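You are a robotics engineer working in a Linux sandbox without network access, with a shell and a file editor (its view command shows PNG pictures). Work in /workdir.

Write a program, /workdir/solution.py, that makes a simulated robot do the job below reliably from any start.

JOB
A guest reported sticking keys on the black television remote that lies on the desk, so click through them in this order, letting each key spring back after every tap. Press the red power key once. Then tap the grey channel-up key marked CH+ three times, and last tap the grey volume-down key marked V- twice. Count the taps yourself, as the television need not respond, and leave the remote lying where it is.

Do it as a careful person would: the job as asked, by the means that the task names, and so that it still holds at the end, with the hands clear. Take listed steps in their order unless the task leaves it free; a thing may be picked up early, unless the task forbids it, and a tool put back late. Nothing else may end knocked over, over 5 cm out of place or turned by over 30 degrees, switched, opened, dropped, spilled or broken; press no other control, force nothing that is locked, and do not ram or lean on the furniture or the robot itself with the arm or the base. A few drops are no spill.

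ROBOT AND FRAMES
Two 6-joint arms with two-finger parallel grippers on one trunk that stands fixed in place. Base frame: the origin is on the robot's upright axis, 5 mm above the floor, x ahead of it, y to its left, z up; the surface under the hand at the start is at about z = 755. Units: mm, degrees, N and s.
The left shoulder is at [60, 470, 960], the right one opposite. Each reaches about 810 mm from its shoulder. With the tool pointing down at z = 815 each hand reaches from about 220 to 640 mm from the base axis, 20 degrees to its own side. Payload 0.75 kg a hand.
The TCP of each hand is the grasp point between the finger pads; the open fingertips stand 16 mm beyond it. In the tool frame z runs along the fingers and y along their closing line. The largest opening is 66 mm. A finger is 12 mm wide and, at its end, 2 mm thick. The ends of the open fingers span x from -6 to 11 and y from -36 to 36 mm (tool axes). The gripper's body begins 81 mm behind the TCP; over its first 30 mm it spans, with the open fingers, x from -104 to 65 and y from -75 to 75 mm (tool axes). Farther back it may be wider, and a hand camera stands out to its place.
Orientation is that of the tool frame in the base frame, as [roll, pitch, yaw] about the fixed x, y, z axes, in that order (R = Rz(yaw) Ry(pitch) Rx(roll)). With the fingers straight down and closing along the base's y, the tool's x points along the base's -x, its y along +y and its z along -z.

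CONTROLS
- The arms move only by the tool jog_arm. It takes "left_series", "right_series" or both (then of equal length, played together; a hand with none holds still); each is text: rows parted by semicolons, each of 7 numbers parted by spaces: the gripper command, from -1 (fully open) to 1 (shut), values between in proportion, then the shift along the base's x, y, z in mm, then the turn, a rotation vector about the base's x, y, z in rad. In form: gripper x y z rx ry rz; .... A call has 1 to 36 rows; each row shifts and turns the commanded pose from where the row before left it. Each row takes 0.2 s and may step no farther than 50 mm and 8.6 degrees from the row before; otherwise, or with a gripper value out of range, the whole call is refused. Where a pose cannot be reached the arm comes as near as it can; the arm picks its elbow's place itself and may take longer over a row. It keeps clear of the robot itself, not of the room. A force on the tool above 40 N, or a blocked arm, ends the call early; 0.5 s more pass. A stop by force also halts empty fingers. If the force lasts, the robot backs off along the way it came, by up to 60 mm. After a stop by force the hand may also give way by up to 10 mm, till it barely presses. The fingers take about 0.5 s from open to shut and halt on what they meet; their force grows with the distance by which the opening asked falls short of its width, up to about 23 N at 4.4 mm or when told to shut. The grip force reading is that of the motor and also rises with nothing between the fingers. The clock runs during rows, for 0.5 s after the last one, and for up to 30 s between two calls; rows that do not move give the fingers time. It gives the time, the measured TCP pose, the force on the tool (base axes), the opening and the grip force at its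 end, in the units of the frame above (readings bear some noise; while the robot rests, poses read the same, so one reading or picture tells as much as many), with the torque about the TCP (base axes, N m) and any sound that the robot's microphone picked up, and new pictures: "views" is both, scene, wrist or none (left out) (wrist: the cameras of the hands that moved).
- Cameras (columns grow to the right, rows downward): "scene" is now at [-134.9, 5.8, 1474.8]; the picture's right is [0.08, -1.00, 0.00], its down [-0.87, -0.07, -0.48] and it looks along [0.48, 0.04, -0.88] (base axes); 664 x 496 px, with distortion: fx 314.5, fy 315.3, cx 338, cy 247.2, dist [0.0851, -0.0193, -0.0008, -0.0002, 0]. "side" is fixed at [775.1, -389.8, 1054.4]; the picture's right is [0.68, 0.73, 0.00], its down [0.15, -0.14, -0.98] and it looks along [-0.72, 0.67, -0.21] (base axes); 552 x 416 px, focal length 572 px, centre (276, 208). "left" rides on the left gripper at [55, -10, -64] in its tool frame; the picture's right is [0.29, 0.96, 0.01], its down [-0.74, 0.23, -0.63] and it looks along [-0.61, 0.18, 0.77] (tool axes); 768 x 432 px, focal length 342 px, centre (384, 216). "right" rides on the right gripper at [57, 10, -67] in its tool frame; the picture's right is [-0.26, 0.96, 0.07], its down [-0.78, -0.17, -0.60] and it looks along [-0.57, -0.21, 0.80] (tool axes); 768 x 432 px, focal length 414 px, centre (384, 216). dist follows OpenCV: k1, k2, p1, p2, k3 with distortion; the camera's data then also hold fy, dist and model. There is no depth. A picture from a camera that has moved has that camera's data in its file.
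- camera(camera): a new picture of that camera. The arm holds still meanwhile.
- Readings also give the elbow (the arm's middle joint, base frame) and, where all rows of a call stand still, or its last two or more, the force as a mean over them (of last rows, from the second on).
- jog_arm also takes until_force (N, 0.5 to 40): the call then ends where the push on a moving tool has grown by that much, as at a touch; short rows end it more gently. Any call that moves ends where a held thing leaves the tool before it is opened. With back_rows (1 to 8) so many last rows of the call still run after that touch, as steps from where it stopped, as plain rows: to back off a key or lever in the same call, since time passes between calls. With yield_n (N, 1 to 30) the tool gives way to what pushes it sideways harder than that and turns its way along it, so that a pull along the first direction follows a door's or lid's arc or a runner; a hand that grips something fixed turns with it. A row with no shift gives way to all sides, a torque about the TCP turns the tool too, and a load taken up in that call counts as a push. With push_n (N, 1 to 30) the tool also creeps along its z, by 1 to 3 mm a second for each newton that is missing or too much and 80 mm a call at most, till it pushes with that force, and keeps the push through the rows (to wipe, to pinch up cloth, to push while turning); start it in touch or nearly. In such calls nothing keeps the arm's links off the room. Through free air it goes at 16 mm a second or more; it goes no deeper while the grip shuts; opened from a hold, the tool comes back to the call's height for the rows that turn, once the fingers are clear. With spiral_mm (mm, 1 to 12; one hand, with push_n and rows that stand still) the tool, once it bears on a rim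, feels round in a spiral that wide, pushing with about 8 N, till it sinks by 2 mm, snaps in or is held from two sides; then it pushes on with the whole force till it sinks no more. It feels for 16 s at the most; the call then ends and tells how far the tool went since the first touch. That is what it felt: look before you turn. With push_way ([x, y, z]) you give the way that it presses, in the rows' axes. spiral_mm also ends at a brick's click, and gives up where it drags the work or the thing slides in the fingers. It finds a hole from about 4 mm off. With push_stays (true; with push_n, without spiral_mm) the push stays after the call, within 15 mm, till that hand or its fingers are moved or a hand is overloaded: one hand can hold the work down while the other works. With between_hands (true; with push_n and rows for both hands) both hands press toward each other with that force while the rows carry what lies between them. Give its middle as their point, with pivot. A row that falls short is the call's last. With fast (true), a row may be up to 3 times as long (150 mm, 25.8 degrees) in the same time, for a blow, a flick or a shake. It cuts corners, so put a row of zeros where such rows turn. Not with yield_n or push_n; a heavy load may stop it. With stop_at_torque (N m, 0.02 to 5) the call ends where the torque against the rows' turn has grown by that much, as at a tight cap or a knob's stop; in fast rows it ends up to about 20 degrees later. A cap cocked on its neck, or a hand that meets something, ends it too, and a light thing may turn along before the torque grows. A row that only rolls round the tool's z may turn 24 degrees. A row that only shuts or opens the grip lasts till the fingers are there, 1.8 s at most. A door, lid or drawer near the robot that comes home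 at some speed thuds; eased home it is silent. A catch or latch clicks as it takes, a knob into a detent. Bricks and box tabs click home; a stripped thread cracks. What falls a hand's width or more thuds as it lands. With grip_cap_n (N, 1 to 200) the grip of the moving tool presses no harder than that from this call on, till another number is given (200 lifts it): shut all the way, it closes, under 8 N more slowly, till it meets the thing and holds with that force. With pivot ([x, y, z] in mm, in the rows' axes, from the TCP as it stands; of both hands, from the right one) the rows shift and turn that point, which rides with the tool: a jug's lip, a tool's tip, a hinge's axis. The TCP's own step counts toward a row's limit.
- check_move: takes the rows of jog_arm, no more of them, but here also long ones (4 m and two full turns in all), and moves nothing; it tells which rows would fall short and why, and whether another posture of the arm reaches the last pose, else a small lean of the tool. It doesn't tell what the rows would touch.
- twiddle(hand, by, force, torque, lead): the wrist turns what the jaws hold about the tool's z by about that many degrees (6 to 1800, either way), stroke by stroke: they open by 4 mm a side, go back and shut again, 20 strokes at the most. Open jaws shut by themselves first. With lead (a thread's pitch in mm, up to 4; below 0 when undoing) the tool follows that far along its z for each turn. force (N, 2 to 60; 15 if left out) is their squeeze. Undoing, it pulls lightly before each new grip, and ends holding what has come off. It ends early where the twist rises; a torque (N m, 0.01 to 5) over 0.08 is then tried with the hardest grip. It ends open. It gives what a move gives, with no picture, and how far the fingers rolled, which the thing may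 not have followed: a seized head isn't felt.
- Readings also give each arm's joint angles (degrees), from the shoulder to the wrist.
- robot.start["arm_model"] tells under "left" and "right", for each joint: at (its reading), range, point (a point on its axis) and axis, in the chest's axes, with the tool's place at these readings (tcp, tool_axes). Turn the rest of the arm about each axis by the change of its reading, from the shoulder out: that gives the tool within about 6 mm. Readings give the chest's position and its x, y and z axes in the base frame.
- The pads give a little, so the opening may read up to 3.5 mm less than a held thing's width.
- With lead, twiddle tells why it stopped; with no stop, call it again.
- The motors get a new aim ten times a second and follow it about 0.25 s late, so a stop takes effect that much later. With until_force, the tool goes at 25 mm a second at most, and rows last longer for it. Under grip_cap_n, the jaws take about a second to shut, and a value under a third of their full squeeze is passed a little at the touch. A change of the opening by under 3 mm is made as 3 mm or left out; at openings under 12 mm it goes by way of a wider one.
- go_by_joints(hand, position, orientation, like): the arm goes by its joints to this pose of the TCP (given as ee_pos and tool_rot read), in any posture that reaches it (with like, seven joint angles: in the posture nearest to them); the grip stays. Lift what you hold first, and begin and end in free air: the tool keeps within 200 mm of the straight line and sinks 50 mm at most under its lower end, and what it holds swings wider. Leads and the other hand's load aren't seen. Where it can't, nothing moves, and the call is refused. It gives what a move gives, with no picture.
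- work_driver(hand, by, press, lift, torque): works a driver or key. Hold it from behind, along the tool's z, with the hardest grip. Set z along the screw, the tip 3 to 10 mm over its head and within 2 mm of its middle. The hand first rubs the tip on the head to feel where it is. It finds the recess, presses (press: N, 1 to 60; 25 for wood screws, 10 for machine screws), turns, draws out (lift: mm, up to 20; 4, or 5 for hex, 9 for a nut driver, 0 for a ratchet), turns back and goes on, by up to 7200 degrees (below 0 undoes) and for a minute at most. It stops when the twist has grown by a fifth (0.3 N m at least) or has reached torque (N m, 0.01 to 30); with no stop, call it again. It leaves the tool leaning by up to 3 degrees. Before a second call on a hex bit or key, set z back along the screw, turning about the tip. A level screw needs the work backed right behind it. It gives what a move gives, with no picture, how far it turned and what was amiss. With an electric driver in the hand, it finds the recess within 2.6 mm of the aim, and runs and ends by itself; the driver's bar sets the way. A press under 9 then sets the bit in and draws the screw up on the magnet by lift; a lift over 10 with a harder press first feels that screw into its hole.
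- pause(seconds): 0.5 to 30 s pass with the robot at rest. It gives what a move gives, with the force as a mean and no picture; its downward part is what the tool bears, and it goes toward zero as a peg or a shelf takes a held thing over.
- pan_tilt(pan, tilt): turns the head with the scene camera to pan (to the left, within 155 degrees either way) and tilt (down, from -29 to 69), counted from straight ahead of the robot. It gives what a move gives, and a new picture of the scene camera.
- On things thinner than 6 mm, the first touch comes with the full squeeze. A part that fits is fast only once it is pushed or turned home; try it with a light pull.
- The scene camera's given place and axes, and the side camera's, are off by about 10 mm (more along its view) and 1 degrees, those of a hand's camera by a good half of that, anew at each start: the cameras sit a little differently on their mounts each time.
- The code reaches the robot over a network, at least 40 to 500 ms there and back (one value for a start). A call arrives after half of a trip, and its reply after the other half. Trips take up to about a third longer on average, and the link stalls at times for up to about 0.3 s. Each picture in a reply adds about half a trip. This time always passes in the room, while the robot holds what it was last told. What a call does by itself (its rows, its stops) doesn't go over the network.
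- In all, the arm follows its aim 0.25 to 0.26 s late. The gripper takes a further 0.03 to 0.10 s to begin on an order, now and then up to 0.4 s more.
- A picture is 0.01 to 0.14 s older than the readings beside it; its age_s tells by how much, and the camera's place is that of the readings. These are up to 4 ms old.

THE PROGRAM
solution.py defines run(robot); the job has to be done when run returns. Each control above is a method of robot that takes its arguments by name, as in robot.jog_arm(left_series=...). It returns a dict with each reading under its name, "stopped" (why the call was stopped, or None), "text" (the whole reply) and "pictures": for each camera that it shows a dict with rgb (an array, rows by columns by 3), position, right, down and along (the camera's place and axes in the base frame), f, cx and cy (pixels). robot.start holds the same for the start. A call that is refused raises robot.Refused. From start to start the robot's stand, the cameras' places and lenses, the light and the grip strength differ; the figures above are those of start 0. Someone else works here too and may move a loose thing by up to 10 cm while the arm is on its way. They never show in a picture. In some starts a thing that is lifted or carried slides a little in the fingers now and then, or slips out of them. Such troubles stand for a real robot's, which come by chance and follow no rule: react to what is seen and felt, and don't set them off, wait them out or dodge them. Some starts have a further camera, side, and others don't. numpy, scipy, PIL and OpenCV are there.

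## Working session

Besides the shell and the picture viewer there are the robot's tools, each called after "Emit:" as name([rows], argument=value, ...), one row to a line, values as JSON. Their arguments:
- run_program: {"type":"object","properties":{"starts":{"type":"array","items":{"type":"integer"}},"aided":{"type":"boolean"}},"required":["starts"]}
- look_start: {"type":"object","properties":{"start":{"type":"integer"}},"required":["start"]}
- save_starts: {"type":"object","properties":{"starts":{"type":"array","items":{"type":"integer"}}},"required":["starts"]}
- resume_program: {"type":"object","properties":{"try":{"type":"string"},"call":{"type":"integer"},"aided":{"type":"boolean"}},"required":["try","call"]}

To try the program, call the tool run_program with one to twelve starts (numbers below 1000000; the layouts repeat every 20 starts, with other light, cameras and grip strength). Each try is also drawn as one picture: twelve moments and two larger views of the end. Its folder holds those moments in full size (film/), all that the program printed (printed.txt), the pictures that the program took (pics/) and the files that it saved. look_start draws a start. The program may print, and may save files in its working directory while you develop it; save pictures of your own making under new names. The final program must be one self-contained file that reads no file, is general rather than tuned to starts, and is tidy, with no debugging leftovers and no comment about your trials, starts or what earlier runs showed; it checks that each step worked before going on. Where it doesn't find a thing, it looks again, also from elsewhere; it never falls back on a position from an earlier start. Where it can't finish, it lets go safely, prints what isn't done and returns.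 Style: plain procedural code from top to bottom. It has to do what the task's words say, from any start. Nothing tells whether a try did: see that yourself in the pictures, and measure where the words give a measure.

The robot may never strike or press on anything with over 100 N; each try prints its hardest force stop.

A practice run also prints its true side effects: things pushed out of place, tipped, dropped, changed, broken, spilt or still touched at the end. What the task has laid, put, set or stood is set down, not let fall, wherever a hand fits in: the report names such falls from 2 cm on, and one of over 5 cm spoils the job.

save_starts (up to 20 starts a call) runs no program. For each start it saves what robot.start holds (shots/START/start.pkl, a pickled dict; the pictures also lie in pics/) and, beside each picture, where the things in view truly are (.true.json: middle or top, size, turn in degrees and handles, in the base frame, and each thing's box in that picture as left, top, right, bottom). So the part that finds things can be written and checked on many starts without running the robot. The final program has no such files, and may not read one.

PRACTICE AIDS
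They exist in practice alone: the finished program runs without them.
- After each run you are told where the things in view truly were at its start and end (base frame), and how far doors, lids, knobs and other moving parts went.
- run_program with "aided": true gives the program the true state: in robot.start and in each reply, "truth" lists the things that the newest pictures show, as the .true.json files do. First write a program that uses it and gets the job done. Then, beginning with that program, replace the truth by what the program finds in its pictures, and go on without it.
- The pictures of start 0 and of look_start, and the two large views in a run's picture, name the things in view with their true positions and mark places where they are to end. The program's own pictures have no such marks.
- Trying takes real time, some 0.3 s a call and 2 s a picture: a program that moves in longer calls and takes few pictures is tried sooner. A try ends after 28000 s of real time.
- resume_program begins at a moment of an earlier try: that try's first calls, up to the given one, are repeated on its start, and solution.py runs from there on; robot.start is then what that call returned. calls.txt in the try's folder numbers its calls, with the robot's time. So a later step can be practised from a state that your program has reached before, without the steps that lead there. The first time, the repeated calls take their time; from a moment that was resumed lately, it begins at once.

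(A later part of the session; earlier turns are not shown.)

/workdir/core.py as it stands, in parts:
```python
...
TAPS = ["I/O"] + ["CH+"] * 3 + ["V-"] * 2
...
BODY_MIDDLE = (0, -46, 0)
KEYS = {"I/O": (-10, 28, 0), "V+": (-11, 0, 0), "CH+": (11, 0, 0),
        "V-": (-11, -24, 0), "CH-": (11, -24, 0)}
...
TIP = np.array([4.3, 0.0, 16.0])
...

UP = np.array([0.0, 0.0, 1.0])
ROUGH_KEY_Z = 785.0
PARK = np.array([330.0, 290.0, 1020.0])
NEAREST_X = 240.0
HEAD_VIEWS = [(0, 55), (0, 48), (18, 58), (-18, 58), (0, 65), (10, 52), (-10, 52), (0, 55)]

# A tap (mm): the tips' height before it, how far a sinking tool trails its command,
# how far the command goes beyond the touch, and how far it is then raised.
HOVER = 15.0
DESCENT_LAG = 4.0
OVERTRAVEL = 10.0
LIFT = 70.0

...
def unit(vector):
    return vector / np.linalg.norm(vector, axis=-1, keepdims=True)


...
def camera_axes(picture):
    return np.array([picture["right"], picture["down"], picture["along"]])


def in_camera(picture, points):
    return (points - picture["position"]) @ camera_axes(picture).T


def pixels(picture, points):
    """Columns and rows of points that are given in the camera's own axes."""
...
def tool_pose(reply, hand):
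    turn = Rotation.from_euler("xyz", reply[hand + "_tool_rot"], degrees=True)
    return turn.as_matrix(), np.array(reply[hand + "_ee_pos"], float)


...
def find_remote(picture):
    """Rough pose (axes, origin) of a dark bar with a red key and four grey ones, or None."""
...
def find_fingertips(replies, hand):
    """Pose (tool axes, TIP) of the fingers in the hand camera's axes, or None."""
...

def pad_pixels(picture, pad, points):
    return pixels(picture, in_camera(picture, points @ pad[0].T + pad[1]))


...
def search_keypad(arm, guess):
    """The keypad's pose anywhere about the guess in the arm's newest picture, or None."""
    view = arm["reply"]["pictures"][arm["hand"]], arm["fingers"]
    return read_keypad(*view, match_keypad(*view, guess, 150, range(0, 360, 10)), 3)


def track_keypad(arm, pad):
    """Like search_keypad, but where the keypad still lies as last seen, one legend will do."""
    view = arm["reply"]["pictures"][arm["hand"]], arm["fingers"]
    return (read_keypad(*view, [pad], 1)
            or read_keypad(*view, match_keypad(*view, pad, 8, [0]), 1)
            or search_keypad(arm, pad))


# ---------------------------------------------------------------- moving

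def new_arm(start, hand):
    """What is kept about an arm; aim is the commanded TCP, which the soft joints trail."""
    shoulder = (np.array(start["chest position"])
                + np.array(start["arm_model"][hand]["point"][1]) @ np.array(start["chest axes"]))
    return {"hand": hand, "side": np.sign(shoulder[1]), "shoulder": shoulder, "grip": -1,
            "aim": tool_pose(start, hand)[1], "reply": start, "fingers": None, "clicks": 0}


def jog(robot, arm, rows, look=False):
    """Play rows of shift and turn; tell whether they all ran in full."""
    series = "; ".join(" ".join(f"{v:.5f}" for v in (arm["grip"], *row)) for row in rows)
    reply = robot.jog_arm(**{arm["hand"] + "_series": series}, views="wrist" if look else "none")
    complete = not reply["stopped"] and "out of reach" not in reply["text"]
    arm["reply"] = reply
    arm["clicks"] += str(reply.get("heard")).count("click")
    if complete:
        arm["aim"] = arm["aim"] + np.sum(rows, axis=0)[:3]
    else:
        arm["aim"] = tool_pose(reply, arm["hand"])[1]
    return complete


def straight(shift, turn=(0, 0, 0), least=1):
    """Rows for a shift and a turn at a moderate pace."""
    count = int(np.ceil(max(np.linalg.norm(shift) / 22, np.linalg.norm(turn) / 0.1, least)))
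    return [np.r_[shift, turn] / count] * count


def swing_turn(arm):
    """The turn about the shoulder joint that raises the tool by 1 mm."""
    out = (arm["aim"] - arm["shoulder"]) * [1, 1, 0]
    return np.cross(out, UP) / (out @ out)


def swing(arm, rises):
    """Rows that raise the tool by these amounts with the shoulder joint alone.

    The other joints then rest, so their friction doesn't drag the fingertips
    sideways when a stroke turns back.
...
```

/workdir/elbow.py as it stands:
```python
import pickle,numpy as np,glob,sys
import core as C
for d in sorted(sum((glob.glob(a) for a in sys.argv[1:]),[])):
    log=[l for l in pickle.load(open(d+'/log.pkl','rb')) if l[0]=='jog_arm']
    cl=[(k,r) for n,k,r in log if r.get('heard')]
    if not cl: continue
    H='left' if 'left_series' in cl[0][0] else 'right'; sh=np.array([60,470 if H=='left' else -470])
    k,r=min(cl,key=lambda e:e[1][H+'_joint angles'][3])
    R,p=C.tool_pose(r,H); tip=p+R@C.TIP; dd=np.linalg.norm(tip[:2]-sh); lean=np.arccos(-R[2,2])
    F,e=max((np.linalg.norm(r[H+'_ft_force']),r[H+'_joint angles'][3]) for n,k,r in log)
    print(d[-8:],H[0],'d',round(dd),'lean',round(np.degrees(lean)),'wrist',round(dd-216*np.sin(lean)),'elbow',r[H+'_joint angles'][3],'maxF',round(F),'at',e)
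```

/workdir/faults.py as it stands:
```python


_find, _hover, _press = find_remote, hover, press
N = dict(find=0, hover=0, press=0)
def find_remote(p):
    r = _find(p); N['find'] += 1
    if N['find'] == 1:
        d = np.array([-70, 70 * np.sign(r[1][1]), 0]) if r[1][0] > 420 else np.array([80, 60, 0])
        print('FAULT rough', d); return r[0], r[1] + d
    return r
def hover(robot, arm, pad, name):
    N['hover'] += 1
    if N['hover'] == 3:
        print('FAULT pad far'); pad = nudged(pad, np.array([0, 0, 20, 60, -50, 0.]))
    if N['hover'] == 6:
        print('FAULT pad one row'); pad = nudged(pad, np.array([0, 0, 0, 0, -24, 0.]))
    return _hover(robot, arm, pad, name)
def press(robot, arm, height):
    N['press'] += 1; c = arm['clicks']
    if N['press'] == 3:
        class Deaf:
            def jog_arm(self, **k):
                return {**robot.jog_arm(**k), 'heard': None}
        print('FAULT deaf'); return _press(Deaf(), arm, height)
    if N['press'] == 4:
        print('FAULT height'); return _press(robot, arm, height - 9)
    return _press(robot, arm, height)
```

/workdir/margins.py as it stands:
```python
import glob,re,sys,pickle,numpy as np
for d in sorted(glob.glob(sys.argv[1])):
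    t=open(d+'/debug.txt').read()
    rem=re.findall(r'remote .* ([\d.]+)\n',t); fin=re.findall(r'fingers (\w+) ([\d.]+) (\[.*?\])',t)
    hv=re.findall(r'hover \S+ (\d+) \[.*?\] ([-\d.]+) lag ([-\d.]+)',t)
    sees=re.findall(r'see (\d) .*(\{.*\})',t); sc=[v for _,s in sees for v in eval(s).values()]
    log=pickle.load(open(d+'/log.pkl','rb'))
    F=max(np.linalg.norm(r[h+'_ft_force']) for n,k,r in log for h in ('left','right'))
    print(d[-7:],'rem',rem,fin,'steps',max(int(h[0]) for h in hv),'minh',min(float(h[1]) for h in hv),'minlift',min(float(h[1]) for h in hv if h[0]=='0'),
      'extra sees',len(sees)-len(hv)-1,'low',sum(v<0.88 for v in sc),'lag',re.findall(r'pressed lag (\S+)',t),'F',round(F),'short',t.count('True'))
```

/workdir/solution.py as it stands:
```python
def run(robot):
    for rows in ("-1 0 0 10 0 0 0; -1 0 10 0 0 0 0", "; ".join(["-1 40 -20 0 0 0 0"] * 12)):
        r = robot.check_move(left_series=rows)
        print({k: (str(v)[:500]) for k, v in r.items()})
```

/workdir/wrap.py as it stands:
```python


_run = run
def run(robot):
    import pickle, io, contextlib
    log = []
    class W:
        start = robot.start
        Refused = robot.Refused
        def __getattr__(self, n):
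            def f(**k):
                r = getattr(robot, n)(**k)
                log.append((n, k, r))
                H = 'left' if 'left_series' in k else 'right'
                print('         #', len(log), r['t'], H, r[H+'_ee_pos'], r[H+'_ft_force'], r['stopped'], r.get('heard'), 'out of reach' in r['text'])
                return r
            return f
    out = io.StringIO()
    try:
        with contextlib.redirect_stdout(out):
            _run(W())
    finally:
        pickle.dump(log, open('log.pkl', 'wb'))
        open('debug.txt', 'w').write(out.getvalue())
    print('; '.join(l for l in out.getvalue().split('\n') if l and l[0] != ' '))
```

```bash
cd /workdir && python3 - <<'E'
s=open('core.py').read()
a=s.index("# ---------------------------------------------------------------- moving")
s=s[:a]+'''# ---------------------------------------------------------------- moving

def new_arm(start, hand):
    """What is kept about an arm; aim is the commanded TCP, which the soft joints trail."""
    shoulder = (np.array(start["chest position"])
                + np.array(start["arm_model"][hand]["point"][1]) @ np.array(start["chest axes"]))
    return {"hand": hand, "side": np.sign(shoulder[1]), "shoulder": shoulder,
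            "aim": tool_pose(start, hand)[1], "grip": -1, "reply": start,
            "fingers": None, "clicks": 0, "attempts": 0}


def outward(arm, place):
    """The level way from the shoulder to a place."""
    return (place - arm["shoulder"]) * [1, 1, 0]


def tool_height(arm):
    return arm["reply"][arm["hand"] + "_ee_pos"][2]


def lag(arm):
    """How far the tool stands above its command."""
    return tool_height(arm) - arm["aim"][2]


def series(arm, rows):
    text = "; ".join(" ".join(f"{value:.5f}" for value in (arm["grip"], *row)) for row in rows)
    return {arm["hand"] + "_series": text}


def jog(robot, arm, rows, look=False):
    """Play rows of shift and turn; tell whether they all ran in full."""
    reply = robot.jog_arm(**series(arm, rows), views="wrist" if look else "none")
    complete = not reply["stopped"] and "out of reach" not in reply["text"]
    arm["reply"] = reply
    arm["clicks"] += str(reply.get("heard")).count("click")
    if complete:
        arm["aim"] = arm["aim"] + np.sum(rows, axis=0)[:3]
    else:
        arm["aim"] = tool_pose(reply, arm["hand"])[1]
    return complete


def straight(shift, turn=(0, 0, 0), least=1):
    """Rows for a shift and a turn at a moderate pace."""
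    count = int(np.ceil(max(np.linalg.norm(shift) / 22, np.linalg.norm(turn) / 0.1, least)))
    return [np.r_[shift, turn] / count] * count


def swing_turn(arm):
    """The turn about the shoulder joint that raises the tool by 1 mm."""
    out = outward(arm, arm["aim"])
    return np.cross(out, UP) / (out @ out)


def swing(arm, rise, pace):
    """Rows of at most pace (mm) that raise or lower the tool with the shoulder joint alone.

    The other joints then rest, so their friction doesn't drag the fingertips
    sideways when a stroke turns back.
    """
    count = int(np.ceil(abs(rise) / pace))
    rows, lever = [], arm["aim"] - arm["shoulder"]
    for _ in range(count):
        turn = swing_turn(arm) * rise / count
        shift = Rotation.from_rotvec(turn).apply(lever) - lever
        rows.append(np.r_[shift, turn])
        lever = lever + shift
    return rows


def working_axes(arm, place):
    """Tool axes for work at a place: the camera sideways, leaning so that the elbow stays bent."""
    out = outward(arm, place)
    lean = np.arcsin(np.clip((np.linalg.norm(out) - WRIST_REACH) / HAND_LENGTH, 0.4, 0.68))
    z = np.sin(lean) * unit(out) - np.cos(lean) * UP
    x = arm["side"] * np.cross(unit(out), UP)
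    return np.column_stack([x, np.cross(z, x), z])


def look_from(robot, arm, place, axes):
    """Bring the fingertips to a place in free air and take a picture; tell whether that worked."""
    turn = Rotation.from_matrix(axes @ tool_pose(arm["reply"], arm["hand"])[0].T).as_rotvec()
    rows = straight(place - axes @ TIP - arm["aim"], turn, least=3)
    if "fall short" in robot.check_move(**series(arm, rows))["text"]:
        return False
    return jog(robot, arm, rows, look=True)


def park(robot, arm):
    """Raise a hand and take it to its own side, out of the head camera's way."""
    for _ in range(3):
        if arm["aim"][2] < PARK[2] - 60:
            jog(robot, arm, swing(arm, PARK[2] - 40 - arm["aim"][2], 22))
        elif jog(robot, arm, straight(PARK * [1, arm["side"], 1] - arm["aim"])):
            return True
    return False


# ---------------------------------------------------------------- the steps of the job

def calibrate_fingers(robot, arm, remote):
    """Shut the fingers over bare desk beside the remote, to see where their tips are."""
    axes, replies = working_axes(arm, remote[1]), []
    for offset in ([-100, 150, 65], [-50, 110, 65], [-110, 220, 75]):
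        place = on_remote(remote, BODY_MIDDLE) + np.array(offset) * [1, arm["side"], 1]
        place[0] = max(place[0], NEAREST_X)
        for grip in (-1, 0, 1):
            arm["grip"] = grip
            if not look_from(robot, arm, place, axes):
                break
            replies.append(arm["reply"])
        else:
            arm["fingers"] = find_fingertips(replies, arm["hand"])
            if arm["fingers"] is not None:
                return True
    return False


def survey_keypad(robot, arm, remote):
    """Look for the keypad from well above, from several places if need be."""
    axes = working_axes(arm, remote[1])
    above = remote[1] + 25 * unit(outward(arm, remote[1])) + 105 * UP
    for across in (20, 65, -25):
        if look_from(robot, arm, above + across * axes[:, 0], axes):
            pad = search_keypad(arm, remote)
            if pad is not None:
                return pad
    return None


def way_to(arm, pad, spot):
    """The way from the fingertips to a spot on the remote, as the newest picture shows both."""
    picture = arm["reply"]["pictures"][arm["hand"]]
    axes, tip = arm["fingers"]
    lower_edge = tip + axes @ [0, arm["side"], 0]
    way = on_remote(pad, spot) - picture["position"] - lower_edge @ camera_axes(picture)
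    # The keypad lies level, which shows how far the hand sags from its readings.
    return Rotation.from_rotvec(np.cross(pad[0][:, 2], UP)).apply(way)


def approach(robot, arm, pad):
    """Come down over the middle of the keypad, leaning as its farthest key requires."""
    farthest = max((on_remote(pad, spot) for spot in KEYS.values()),
                   key=lambda place: np.linalg.norm(outward(arm, place)))
    tool, tcp = tool_pose(arm["reply"], arm["hand"])
    middle = tcp + tool @ TIP + way_to(arm, pad, (0, 0, 0))
    return look_from(robot, arm, middle + 65 * UP, working_axes(arm, farthest))


def hover(robot, arm, pad, name):
    """Steer the tips to just over a key; give the keypad's pose and their height, or None.

    Every correction ends with a descent, which takes up the shoulder's slack.
    """
    for step in range(14):
        pad = track_keypad(arm, pad)
        if pad is None:
            return None
        way = way_to(arm, pad, KEYS[name])
        height = -way[2]
        miss = way + height * np.cross(swing_turn(arm), arm["aim"] - arm["shoulder"])
        off = np.linalg.norm(miss)
        print('   hover', name, step, miss.round(1), round(height, 1), 'lag', round(lag(arm), 1))  # DEV
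        if step > 0 and off < (1.8 if step < 6 else 3.0) and 6 < height < HOVER + 6:
            return pad, height
        # A sideways move can let the shoulder sag, so it is made with room below.
        commanded = height - lag(arm)
        goal = HOVER + min(off, 14) - (lag(arm) if step > 0 else 0)
        top = max(commanded, min(HOVER + 1.5 * off, 60), goal + min(3 + 1.5 * off, 30))
        rows = swing(arm, top - commanded, 20) + straight(miss) + swing(arm, goal - top, 10)
        if not jog(robot, arm, rows, look=True):
            return None
    return None


def press(robot, arm, height):
    """Press the key, harder step by step, till it clicks; tell whether the push grew firm."""
    clicks, free_lag = arm["clicks"], lag(arm)
    slack = np.clip(DESCENT_LAG - free_lag, 0, 10)
    for depth in (height + slack + OVERTRAVEL, 7, 7, 7):
        if not jog(robot, arm, swing(arm, -depth, 7)) or arm["clicks"] > clicks:
            break
    return lag(arm) > free_lag + 2 * OVERTRAVEL


def let_go(robot, arm):
    """Lift the tips off the key; tell whether they came well clear of it."""
    bottom = tool_height(arm)
    for _ in range(3):
        if jog(robot, arm, swing(arm, LIFT, 25), look=True) and tool_height(arm) > bottom + 15:
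            return True
    return False


def tap_keys(robot, arm, pad, todo):
    """Work through todo, taking off each tap once it is made, till a step goes amiss."""
    while todo:
        hovering = hover(robot, arm, pad, todo[0])
        if hovering is None:
            return
        pad, height = hovering
        clicks = arm["clicks"]
        firm = press(robot, arm, height)
        print('   pressed lag', round(lag(arm), 1))  # DEV
        clear = let_go(robot, arm)
        if arm["clicks"] > clicks:
            print("Tapped", todo.pop(0))
        else:
            # A silent key counts only if it bore a firm push and the remote is still in place.
            after = track_keypad(arm, pad) if firm and clear else None
            if after is None or np.linalg.norm(after[1] - pad[1]) > 5:
                return
            print("Tapped", todo.pop(0), "firmly, but heard no click")
        if not clear:
            return


def attempt(robot, arms, pan, tilt, todo):
    """Look for the remote from this head pose and make the taps that are left."""
    if not all([park(robot, arm) for arm in arms]):
        return
    remote = find_remote(robot.pan_tilt(pan=pan, tilt=tilt)["pictures"]["scene"])
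    if remote is None:
        return
    # The nearer hand works; one that has failed gives way to the other in time.
    arm = min(arms, key=lambda a: np.linalg.norm(outward(a, remote[1])) + 40 * a["attempts"])
    arm["attempts"] += 1
    if not calibrate_fingers(robot, arm, remote):
        return
    pad = survey_keypad(robot, arm, remote)
    if pad is not None and approach(robot, arm, pad):
        tap_keys(robot, arm, pad, todo)


def run(robot):
    arms = [new_arm(robot.start, hand) for hand in ("left", "right")]
    todo = list(TAPS)
    for pan, tilt in HEAD_VIEWS:
        try:
            attempt(robot, arms, pan, tilt, todo)
        except robot.Refused as refusal:
            print("A move was refused:", refusal)
        if not todo:
            break
    for arm in arms:
        if not park(robot, arm):
            print(f"Not done: the {arm['hand']} hand is not back at its side")
    print("Not done: " + ", ".join(todo) if todo else "All taps made.")
    print("Clicks heard:", sum(arm["clicks"] for arm in arms))
'''
s=s.replace('''def pad_pixels(picture, pad, points):
    return pixels(picture, in_camera(picture, points @ pad[0].T + pad[1]))
''','''def on_remote(pad, points):
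    """Points of the remote's own frame in the base frame."""
    return points @ pad[0].T + pad[1]


def pad_pixels(picture, pad, points):
    return pixels(picture, in_camera(picture, on_remote(pad, points)))
''')
s=s.replace("NEAREST_X = 240.0\n","NEAREST_X = 240.0\nWRIST_REACH = 525.0\nHAND_LENGTH = 216.0\n").replace("LIFT = 70.0","LIFT = 75.0")
open('core.py','w').write(s)

w=open('wrap.py').read()
w=w.replace("                log.append((n, k, r))\n","                if n == 'check_move':\n                    if 'short' in r['text']: print('CHECK', r['text'][:150])\n                    return r\n                log.append((n, k, r))\n")
open('wrap.py','w').write(w)
f=open('faults.py').read()
f=f.replace("    if N['hover'] == 6:","    if N['hover'] == 5:\n        _hover(robot, arm, pad, name); print('FAULT lost at hover'); return None\n    if N['hover'] == 7:")
open('faults.py','w').write(f)
E
cat core.py faults.py wrap.py > solution.py; python3 -c "import solution"
```

```text
(no output)
```

Emit:
run_program(starts=[66,74,68,64])

```text
start 66: the program ran to its end; ended at 133 s after 84 calls; force stops 0; side effects: none; picture: runs/011_start66/film.png
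truly, at the start (base frame, mm): television remote power key middle [483.0, 27.0, 794.0], slid to -0.0 (shut 0.0, open 2.0); television remote channel up key middle [483.0, -8.0, 794.0], slid to -0.0 (shut 0.0, open 2.0); television remote volume down key middle [451.0, -14.0, 794.0], slid to -0.0 (shut 0.0, open 2.0); television remote volume up key middle [465.0, 5.0, 794.0], slid to -0.0 (shut 0.0, open 2.0); remote battery cover middle [408.0, -88.0, 787.0], turned to -0.0 degrees (shut 0.0, open 115.0); television remote channel down key middle [468.0, -27.0, 794.0], slid to -0.0 (shut 0.0, open 2.0); television remote middle [446.0, -38.0, 780.0], turned -37.0 degrees; paper coffee cup middle [633.0, 110.0, 813.0], turned -151.0 degrees; teaspoon middle [640.0, 243.0, 775.0], turned -108.0 degrees; teal battery middle [570.0, -284.0, 779.0], turned -117.0 degrees; teal battery middle [590.0, -296.0, 779.0], turned -117.0 degrees; teal nine-volt battery middle [567.0, -352.0, 781.0], turned 151.0 degrees; fresh battery dish middle [582.0, -325.0, 780.0], turned -119.0 degrees; teal battery middle [611.0, -308.0, 779.0], turned -122.0 degrees; amenity tray middle [655.0, -106.0, 779.0], turned -93.0 degrees; sugar sachet middle [628.0, 379.0, 771.0], turned -100.0 degrees
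truly, at the end (base frame, mm): television remote power key middle [487.0, 30.0, 794.0], slid to -0.0 (shut 0.0, open 2.0); television remote channel up key middle [487.0, -5.0, 794.0], slid to -0.0 (shut 0.0, open 2.0); television remote volume down key middle [455.0, -11.0, 794.0], slid to -0.0 (shut 0.0, open 2.0); remote battery cover middle [412.0, -85.0, 787.0], turned to -0.0 degrees (shut 0.0, open 115.0); teal battery middle [570.0, -284.0, 779.0], turned -117.0 degrees; teal nine-volt battery middle [567.0, -352.0, 781.0], turned 151.0 degrees; fresh battery dish middle [582.0, -325.0, 780.0], turned -119.0 degrees; teal battery middle [590.0, -296.0, 779.0], turned -117.0 degrees; teal battery middle [611.0, -308.0, 779.0], turned -122.0 degrees; television remote channel down key middle [472.0, -24.0, 794.0], slid to -0.0 (shut 0.0, open 2.0); television remote volume up key middle [470.0, 8.0, 794.0], slid to -0.0 (shut 0.0, open 2.0); television remote middle [450.0, -35.0, 780.0], turned -38.0 degrees; teaspoon middle [640.0, 243.0, 775.0], turned -108.0 degrees; battery tester middle [555.0, -503.0, 781.0], turned -127.0 degrees; sugar sachet middle [628.0, 379.0, 771.0], turned -100.0 degrees; paper coffee cup middle [633.0, 110.0, 813.0], turned -151.0 degrees
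truly, parts that move: television remote power key slides from 0 (shut) to 2 (open) mm: -0 at the start, -0 to 2.5 on the way, -0 at the end; television remote channel up key slides from 0 (shut) to 2 (open) mm: -0 at the start, -0 to 2.5 on the way, -0 at the end; television remote volume down key slides from 0 (shut) to 2 (open) mm: -0 at the start, -0 to 2.5 on the way, -0 at the end; television remote volume up key slides from 0 (shut) to 2 (open) mm: -0 at the start, -0 to -0 on the way, -0 at the end; remote battery cover turns from 0 (shut) to 115 (open) degrees: -0 at the start, -0 to -0 on the way, -0 at the end; television remote channel down key slides from 0 (shut) to 2 (open) mm: -0 at the start, -0 to -0 on the way, -0 at the end; battery tester test key slides from 0 (shut) to 2 (open) mm: -0 at the start, -0 to -0 on the way, -0 at the end
FAULT rough [-70. -70.   0.]; Tapped I/O; Tapped CH+; FAULT pad far; FAULT deaf; FAULT height; Tapped CH+; FAULT lost at hover; Tapped CH+; FAULT pad one row; Tapped V-; Tapped V-; All taps made.; Clicks heard: 6

start 74: the program ran to its end; ended at 148 s after 92 calls; force stops 0; side effects: none; picture: runs/011_start74/film.png
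truly, at the start (base frame, mm): television remote power key middle [517.0, -21.0, 787.0], slid to -0.0 (shut 0.0, open 2.0); television remote channel up key middle [482.0, -21.0, 787.0], slid to -0.0 (shut 0.0, open 2.0); television remote volume down key middle [476.0, 11.0, 787.0], slid to -0.0 (shut 0.0, open 2.0); remote battery cover middle [401.0, 53.0, 780.0], turned to -0.0 degrees (shut 0.0, open 115.0); television remote channel down key middle [463.0, -6.0, 787.0], slid to -0.0 (shut 0.0, open 2.0); television remote volume up key middle [495.0, -3.0, 787.0], slid to -0.0 (shut 0.0, open 2.0); television remote middle [452.0, 16.0, 773.0], turned -127.0 degrees; paper coffee cup middle [606.0, 192.0, 807.0], turned -43.0 degrees; teal battery middle [596.0, -197.0, 772.0], turned -106.0 degrees; teal battery middle [619.0, -206.0, 772.0], turned -106.0 degrees; fresh battery dish middle [616.0, -238.0, 774.0], turned -109.0 degrees; teal nine-volt battery middle [606.0, -268.0, 774.0], turned 161.0 degrees; teaspoon middle [582.0, 329.0, 768.0], turned -71.0 degrees; teal battery middle [643.0, -214.0, 772.0], turned -111.0 degrees; amenity tray middle [665.0, -23.0, 772.0], turned -99.0 degrees
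truly, at the end (base frame, mm): television remote power key middle [520.0, -18.0, 787.0], slid to -0.0 (shut 0.0, open 2.0); television remote channel up key middle [485.0, -19.0, 787.0], slid to -0.0 (shut 0.0, open 2.0); television remote volume down key middle [479.0, 13.0, 787.0], slid to -0.0 (shut 0.0, open 2.0); remote battery cover middle [404.0, 54.0, 780.0], turned to -0.0 degrees (shut 0.0, open 115.0); paper coffee cup middle [606.0, 192.0, 807.0], turned -43.0 degrees; teaspoon middle [582.0, 329.0, 768.0], turned -71.0 degrees; teal nine-volt battery middle [606.0, -268.0, 774.0], turned 161.0 degrees; teal battery middle [596.0, -197.0, 772.0], turned -106.0 degrees; sugar sachet middle [560.0, 463.0, 764.0], turned -83.0 degrees; fresh battery dish middle [616.0, -238.0, 774.0], turned -109.0 degrees; teal battery middle [619.0, -206.0, 772.0], turned -106.0 degrees; television remote channel down key middle [466.0, -5.0, 787.0], slid to -0.0 (shut 0.0, open 2.0); television remote middle [454.0, 17.0, 773.0], turned -126.0 degrees; television remote volume up key middle [498.0, -1.0, 787.0], slid to -0.0 (shut 0.0, open 2.0); teal battery middle [643.0, -214.0, 772.0], turned -111.0 degrees; battery tester middle [632.0, -411.0, 774.0], turned -67.0 degrees
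truly, parts that move: television remote power key slides from 0 (shut) to 2 (open) mm: -0 at the start, -0 to 2.5 on the way, -0 at the end; television remote channel up key slides from 0 (shut) to 2 (open) mm: -0 at the start, -0 to 2.5 on the way, -0 at the end; television remote volume down key slides from 0 (shut) to 2 (open) mm: -0 at the start, -0 to 2.5 on the way, -0 at the end; remote battery cover turns from 0 (shut) to 115 (open) degrees: -0 at the start, -0 to -0 on the way, -0 at the end; television remote channel down key slides from 0 (shut) to 2 (open) mm: -0 at the start, -0 to -0 on the way, -0 at the end; television remote volume up key slides from 0 (shut) to 2 (open) mm: -0 at the start, -0 to -0 on the way, -0 at the end; battery tester test key slides from 0 (shut) to 2 (open) mm: -0 at the start, -0 to -0 on the way, -0 at the end
FAULT rough [-70.  70.   0.]; Tapped I/O; Tapped CH+; FAULT pad far; FAULT deaf; Tapped CH+ firmly, but heard no click; FAULT lost at hover; FAULT height; Tapped CH+; FAULT pad one row; Tapped V-; Tapped V-; All taps made.; Clicks heard: 5

start 68: the program ran to its end; ended at 111 s after 75 calls; force stops 0; side effects: none; picture: runs/011_start68/film.png
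truly, at the start (base frame, mm): television remote power key middle [492.0, -4.0, 793.0], slid to -0.0 (shut 0.0, open 2.0); television remote channel up key middle [475.0, -35.0, 793.0], slid to -0.0 (shut 0.0, open 2.0); television remote volume down key middle [444.0, -24.0, 793.0], slid to -0.0 (shut 0.0, open 2.0); television remote volume up key middle [466.0, -15.0, 793.0], slid to -0.0 (shut 0.0, open 2.0); remote battery cover middle [370.0, -69.0, 787.0], turned to -0.0 degrees (shut 0.0, open 115.0); television remote channel down key middle [453.0, -44.0, 793.0], slid to -0.0 (shut 0.0, open 2.0); television remote middle [428.0, -43.0, 779.0], turned -66.0 degrees; paper coffee cup middle [573.0, 133.0, 813.0], turned -65.0 degrees; teaspoon middle [567.0, 265.0, 775.0], turned -39.0 degrees; sugar sachet middle [542.0, 391.0, 770.0], turned -92.0 degrees; water glass middle [696.0, 135.0, 813.0], turned 165.0 degrees; hotel mug middle [672.0, 266.0, 812.0], turned -89.0 degrees; amenity tray middle [653.0, -61.0, 779.0], turned -108.0 degrees
truly, at the end (base frame, mm): television remote power key middle [495.0, -2.0, 793.0], slid to -0.0 (shut 0.0, open 2.0); television remote channel up key middle [478.0, -33.0, 793.0], slid to -0.0 (shut 0.0, open 2.0); television remote volume down key middle [447.0, -22.0, 793.0], slid to -0.0 (shut 0.0, open 2.0); remote battery cover middle [373.0, -66.0, 787.0], turned to -0.0 degrees (shut 0.0, open 115.0); teal nine-volt battery middle [563.0, -331.0, 780.0], turned 140.0 degrees; sugar sachet middle [542.0, 391.0, 770.0], turned -92.0 degrees; teal battery middle [578.0, -266.0, 779.0], turned -128.0 degrees; fresh battery dish middle [582.0, -309.0, 780.0], turned -130.0 degrees; paper coffee cup middle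 [573.0, 133.0, 813.0], turned -65.0 degrees; teaspoon middle [567.0, 265.0, 775.0], turned -39.0 degrees; television remote channel down key middle [456.0, -42.0, 793.0], slid to -0.0 (shut 0.0, open 2.0); teal battery middle [596.0, -281.0, 779.0], turned -127.0 degrees; television remote middle [431.0, -41.0, 779.0], turned -67.0 degrees; teal battery middle [615.0, -298.0, 779.0], turned -132.0 degrees; television remote volume up key middle [469.0, -13.0, 793.0], slid to -0.0 (shut 0.0, open 2.0); tea sachet middle [622.0, 390.0, 771.0], turned -95.0 degrees
truly, parts that move: television remote power key slides from 0 (shut) to 2 (open) mm: -0 at the start, -0 to 2.5 on the way, -0 at the end; television remote channel up key slides from 0 (shut) to 2 (open) mm: -0 at the start, -0 to 2.5 on the way, -0 at the end; television remote volume down key slides from 0 (shut) to 2 (open) mm: -0 at the start, -0 to 2.5 on the way, -0 at the end; television remote volume up key slides from 0 (shut) to 2 (open) mm: -0 at the start, -0 to -0 on the way, -0 at the end; remote battery cover turns from 0 (shut) to 115 (open) degrees: -0 at the start, -0 to -0 on the way, -0 at the end; television remote channel down key slides from 0 (shut) to 2 (open) mm: -0 at the start, -0 to -0 on the way, -0 at the end
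FAULT rough [-70. -70.   0.]; Tapped I/O; Tapped CH+; FAULT pad far; FAULT deaf; Tapped CH+ firmly, but heard no click; FAULT height; Tapped CH+; FAULT lost at hover; Tapped V-; FAULT pad one row; Tapped V-; All taps made.; Clicks heard: 5

start 64: the program ran to its end; ended at 95 s after 65 calls; force stops 0; side effects: none; picture: runs/011_start64/film.png
truly, at the start (base frame, mm): television remote power key middle [500.0, 15.0, 795.0], slid to -0.0 (shut 0.0, open 2.0); television remote channel up key middle [481.0, -14.0, 795.0], slid to -0.0 (shut 0.0, open 2.0); television remote volume down key middle [451.0, -2.0, 795.0], slid to -0.0 (shut 0.0, open 2.0); remote battery cover middle [375.0, -42.0, 788.0], turned to -0.0 degrees (shut 0.0, open 115.0); television remote volume up key middle [473.0, 6.0, 795.0], slid to -0.0 (shut 0.0, open 2.0); television remote channel down key middle [459.0, -23.0, 795.0], slid to -0.0 (shut 0.0, open 2.0); television remote middle [434.0, -20.0, 781.0], turned -70.0 degrees; paper coffee cup middle [625.0, 104.0, 815.0], turned -39.0 degrees; teaspoon middle [606.0, 249.0, 777.0], turned -133.0 degrees; teal battery middle [550.0, -295.0, 781.0], turned -94.0 degrees; teal battery middle [573.0, -298.0, 781.0], turned -93.0 degrees; amenity tray middle [632.0, -93.0, 781.0], turned -96.0 degrees; teal battery middle [598.0, -300.0, 781.0], turned -98.0 degrees; fresh battery dish middle [577.0, -329.0, 782.0], turned -96.0 degrees; teal nine-volt battery middle [574.0, -359.0, 782.0], turned 174.0 degrees; sugar sachet middle [613.0, 363.0, 772.0], turned -109.0 degrees
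truly, at the end (base frame, mm): television remote power key middle [504.0, 18.0, 795.0], slid to -0.0 (shut 0.0, open 2.0); television remote channel up key middle [485.0, -12.0, 795.0], slid to -0.0 (shut 0.0, open 2.0); television remote volume down key middle [455.0, 1.0, 795.0], slid to -0.0 (shut 0.0, open 2.0); teal battery middle [550.0, -295.0, 781.0], turned -94.0 degrees; remote battery cover middle [379.0, -39.0, 788.0], turned to -0.0 degrees (shut 0.0, open 115.0); teal battery middle [573.0, -298.0, 781.0], turned -93.0 degrees; teal nine-volt battery middle [574.0, -359.0, 782.0], turned 174.0 degrees; fresh battery dish middle [577.0, -329.0, 782.0], turned -96.0 degrees; teal battery middle [598.0, -300.0, 781.0], turned -98.0 degrees; teaspoon middle [606.0, 249.0, 777.0], turned -133.0 degrees; television remote channel down key middle [462.0, -20.0, 795.0], slid to -0.0 (shut 0.0, open 2.0); sugar sachet middle [613.0, 363.0, 772.0], turned -109.0 degrees; television remote middle [438.0, -17.0, 781.0], turned -70.0 degrees; television remote volume up key middle [477.0, 9.0, 795.0], slid to -0.0 (shut 0.0, open 2.0); paper coffee cup middle [625.0, 104.0, 815.0], turned -39.0 degrees; battery tester middle [568.0, -535.0, 782.0], turned -102.0 degrees
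truly, parts that move: television remote power key slides from 0 (shut) to 2 (open) mm: -0 at the start, -0 to 2.5 on the way, -0 at the end; television remote channel up key slides from 0 (shut) to 2 (open) mm: -0 at the start, -0 to 2.5 on the way, -0 at the end; television remote volume down key slides from 0 (shut) to 2 (open) mm: -0 at the start, -0 to 2.5 on the way, -0 at the end; remote battery cover turns from 0 (shut) to 115 (open) degrees: -0 at the start, -0 to -0 on the way, -0 at the end; television remote volume up key slides from 0 (shut) to 2 (open) mm: -0 at the start, -0 to -0 on the way, -0 at the end; television remote channel down key slides from 0 (shut) to 2 (open) mm: -0 at the start, -0 to -0 on the way, -0 at the end
FAULT rough [-70. -70.   0.]; Tapped I/O; Tapped CH+; FAULT pad far; FAULT deaf; Tapped CH+ firmly, but heard no click; FAULT height; Tapped CH+; FAULT lost at hover; Tapped V-; FAULT pad one row; Tapped V-; All taps made.; Clicks heard: 5
```

```bash
cd /workdir && grep -B3 -A11 "FAULT deaf" runs/011_start66/debug.txt | cut -c1-170; python3 margins.py 'runs/011_*' | cut -c1-420; python3 elbow.py 'runs/011_*'; grep -v "see\|  # " runs/011_start74/debug.txt | cut -c1-70 | paste - - | head -40
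```

```text
         # 19 39.1 right [481.0, -9.0, 827.5] [-1.9, -2.2, 4.8] None None False
      see 1 [ 4.787e+02 -5.000e-01  7.911e+02] [-0.07   0.08   0.994] {'I/O': 0.98, 'V+': 0.98, 'CH+': 0.97, 'V-': 0.97, 'CH-': 0.96}
   hover CH+ 1 [ 1.1 -0.9  0. ] 21.0 lag 2.4
FAULT deaf
         # 20 40.9 right [477.8, -13.3, 804.5] [-6.2, -5.3, 11.0] None click False
         # 21 41.9 right [478.6, -12.0, 804.3] [-4.1, -3.6, 14.2] None None False
         # 22 42.7 right [478.8, -11.9, 804.3] [-7.6, -7.0, 17.2] None None False
         # 23 43.5 right [479.4, -11.8, 804.3] [-4.5, -4.5, 20.5] None None False
   pressed lag 32.6
         # 24 44.8 right [480.6, -10.9, 819.2] [7.5, 9.1, -7.4] None None False
         # 25 46.1 right [487.9, -3.0, 892.5] [1.0, 1.3, -8.0] None None False
      see 1 [ 4.765e+02 -7.000e-01  8.040e+02] [0.052 0.271 0.961] {'I/O': 0.22, 'V+': 0.1, 'CH+': 0.2, 'V-': 0.04, 'CH-': 0.27}
      see 1 [484.6  -4.7 792. ] [-0.081  0.094  0.992] {'I/O': 0.99, 'V+': 0.98, 'CH+': 0.98, 'V-': 0.98, 'CH-': 0.97}
         # 26 47.3 left [332.2, 287.2, 1018.2] [11.7, -9.1, 1.7] None None False
         # 27 48.7 right [490.4, -0.5, 947.9] [-0.5, -1.9, -9.1] None None False
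start64 rem ['0.46', '0.49'] [('right', '0.79', '[ 7.2 -0.1 -3.6]'), ('left', '0.78', '[4.7 0.2 1.6]')] steps 4 minh 13.3 minlift 19.7 extra sees 6 low 16 lag ['12.3', '11.3', '31.5', '9.6', '10.8', '11.8'] F 28 short 0
start66 rem ['0.51', '0.46', '0.49'] [('right', '0.77', '[3.4 1.7 3.7]'), ('left', '0.78', '[0.3 0.4 2.6]'), ('right', '0.82', '[3.6 1.5 3.9]')] steps 4 minh 13.2 minlift 27.7 extra sees 10 low 28 lag ['11.7', '11.5', '32.6', '9.5', '11.2', '12.2', '11.9'] F 28 short 0
start68 rem ['0.5', '0.47', '0.49'] [('right', '0.64', '[  2.   -5.1 -10.8]'), ('left', '0.74', '[-2.9  2.8  0.4]'), ('right', '0.78', '[  2.   -5.3 -11. ]')] steps 3 minh 15.1 minlift 19.1 extra sees 11 low 13 lag ['11.6', '11.3', '31.6', '9.0', '10.7', '13.2'] F 26 short 0
start74 rem ['0.49', '0.54', '0.53', '0.54'] [('left', '0.77', '[ 0.6 -0.2 -7.1]'), ('right', '0.75', '[4.6 4.1 9.6]'), ('left', '0.76', '[ 0.8 -0.1 -7. ]'), ('right', '0.74', '[4.5 4.3 9.7]')] steps 4 minh 11.9 minlift 11.9 extra sees 22 low 34 lag ['12.2', '12.1', '32.4', '3.9', '11.4', '11.1'] F 29 short 0
_start64 r d 657 lean 35 wrist 534 elbow 67.4 maxF 24 at 67.4
_start66 r d 653 lean 32 wrist 539 elbow 65.2 maxF 28 at 56.4
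_start68 r d 635 lean 25 wrist 543 elbow 63.3 maxF 26 at 56.1
_start74 l d 673 lean 37 wrist 542 elbow 64.1 maxF 29 at 55.8
   remote [498.   9. 785.] 235.0 0.49	FAULT rough [-70.  70.   0.]
   fingers left 0.77 [ 0.6 -0.2 -7.1] [0.65, 0.72, 0.78, 0.67, 0.8, 0.	   hover I/O 0 [ 36.5 -18.7   0. ] 61.7 lag -3.2
   hover I/O 1 [-0.1  2.3  0. ] 31.5 lag 0.1	   hover I/O 2 [0.2 1.1 0. ] 18.9 lag 2.6
   pressed lag 12.2	Tapped I/O
   hover CH+ 0 [-35.1   2.4   0. ] 25.4 lag -33.4	   hover CH+ 1 [-2.7 -2.9  0. ] 27.4 lag -3.9
   hover CH+ 2 [-0.2 -1.7  0. ] 25.1 lag 2.1	   hover CH+ 3 [ 1.5 -1.9 -0. ] 14.8 lag -0.5
   hover CH+ 4 [ 0.5 -0.7  0. ] 15.0 lag -2.5	   pressed lag 12.1
Tapped CH+	FAULT pad far
   remote [501.   9. 785.] 235.0 0.54	   fingers right 0.75 [4.6 4.1 9.6] [0.38, 0.82, 0.64, 0.82, 0.83, 0.8
   hover CH+ 0 [-2.9 -7.4  0. ] 42.0 lag -24.0	   hover CH+ 1 [1.7 5.4 0. ] 28.2 lag 4.7
   hover CH+ 2 [0.5 4.  0. ] 16.9 lag 1.3	   hover CH+ 3 [0.1 0.2 0. ] 18.8 lag 1.6
FAULT deaf	   pressed lag 32.4
Tapped CH+ firmly, but heard no click	   hover CH+ 0 [1.2 1.2 0. ] 11.9 lag -28.1
   hover CH+ 1 [ 1.  1. -0.] 15.3 lag -2.6	FAULT lost at hover
   remote [492.   9. 785.] 235.0 0.53	   fingers left 0.76 [ 0.8 -0.1 -7. ] [0.76, 0.75, 0.79, 0.37, 0.82, 0
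   hover CH+ 0 [ -9.7 -15.7   0. ] 35.2 lag -27.9	   hover CH+ 1 [ 3.2 -4.9 -0. ] 29.6 lag 0.4
   hover CH+ 2 [ 0.9 -0.7  0. ] 18.5 lag -2.3	FAULT height
   pressed lag 3.9	Tapped CH+
FAULT pad one row	   remote [510.   6. 785.] 235.0 0.54
   fingers right 0.74 [4.5 4.3 9.7] [0.29, 0.79, 0.67, 0.82, 0.81, 0.8	   hover V- 0 [-10.   24.7   0. ] 42.0 lag -23.3
   hover V- 1 [3.  8.7 0. ] 28.8 lag 1.0	   hover V- 2 [-0.2  1.1  0. ] 24.1 lag 0.9
   hover V- 3 [ 0.2  1.2 -0. ] 14.9 lag -0.3	   pressed lag 11.4
Tapped V-	   hover V- 0 [-1.4 -1.7  0. ] 30.7 lag -29.4
   hover V- 1 [0.2 0.4 0. ] 24.3 lag 4.6	   hover V- 2 [ 0.5  1.  -0. ] 14.1 lag 3.5
   pressed lag 11.1	Tapped V-
All taps made.	Clicks heard: 5
```

```bash
cd /workdir && python3 - <<'E'
s=open('core.py').read()
s=s.replace("np.linalg.norm(after[1] - pad[1]) > 5:","np.linalg.norm(after[1] - pad[1]) > 12:")
s=s.replace('''    for _ in range(3):
        if jog(robot, arm, swing(arm, LIFT, 25), look=True) and tool_height(arm) > bottom + 15:
''','''    for _ in range(3):
        rows = swing(arm, LIFT + max(lag(arm), 0), 28)
        if jog(robot, arm, rows, look=True) and tool_height(arm) > bottom + 15:
''').replace("LIFT = 75.0","LIFT = 65.0")
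s=s.replace('''UP = np.array([0.0, 0.0, 1.0])
ROUGH_KEY_Z = 785.0
PARK = np.array([330.0, 290.0, 1020.0])
NEAREST_X = 240.0
WRIST_REACH = 525.0
HAND_LENGTH = 216.0
HEAD_VIEWS = [(0, 55), (0, 48), (18, 58), (-18, 58), (0, 65), (10, 52), (-10, 52), (0, 55)]

# A tap (mm): the tips' height before it, how far a sinking tool trails its command,
# how far the command goes beyond the touch, and how far it is then raised.
''','''# The head's (pan, tilt) for each attempt, and the level at which its pictures are
# searched. The hand camera measures the true height.
HEAD_VIEWS = [(0, 55), (0, 48), (18, 58), (-18, 58), (0, 65), (10, 52), (-10, 52), (0, 55)]
SEARCH_Z = 785.0

# The arms (mm): the left hand's waiting place, the nearest that a hand works to the
# trunk, the farthest that a wrist should be from its shoulder, and wrist to fingertips.
UP = np.array([0.0, 0.0, 1.0])
PARK = np.array([330.0, 290.0, 1020.0])
NEAREST_X = 240.0
WRIST_REACH = 525.0
HAND_LENGTH = 216.0

# A tap (mm): the tips' height before it, how far a sinking tool trails its command,
# and how far the command goes below the key top and then above it.
''').replace("ROUGH_KEY_Z","SEARCH_Z")
open('core.py','w').write(s)
E
grep -v '# DEV$' core.py > solution.py && python3 -c "import solution" && awk 'length>100' solution.py; grep -n "print(\|DEV\|open(" solution.py; wc -l solution.py
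```

```text
560:            print("Tapped", todo.pop(0))
566:            print("Tapped", todo.pop(0), "firmly, but heard no click")
595:            print("A move was refused:", refusal)
600:            print(f"Not done: the {arm['hand']} hand is not back at its side")
601:    print("Not done: " + ", ".join(todo) if todo else "All taps made.")
602:    print("Clicks heard:", sum(arm["clicks"] for arm in arms))
602 solution.py
```

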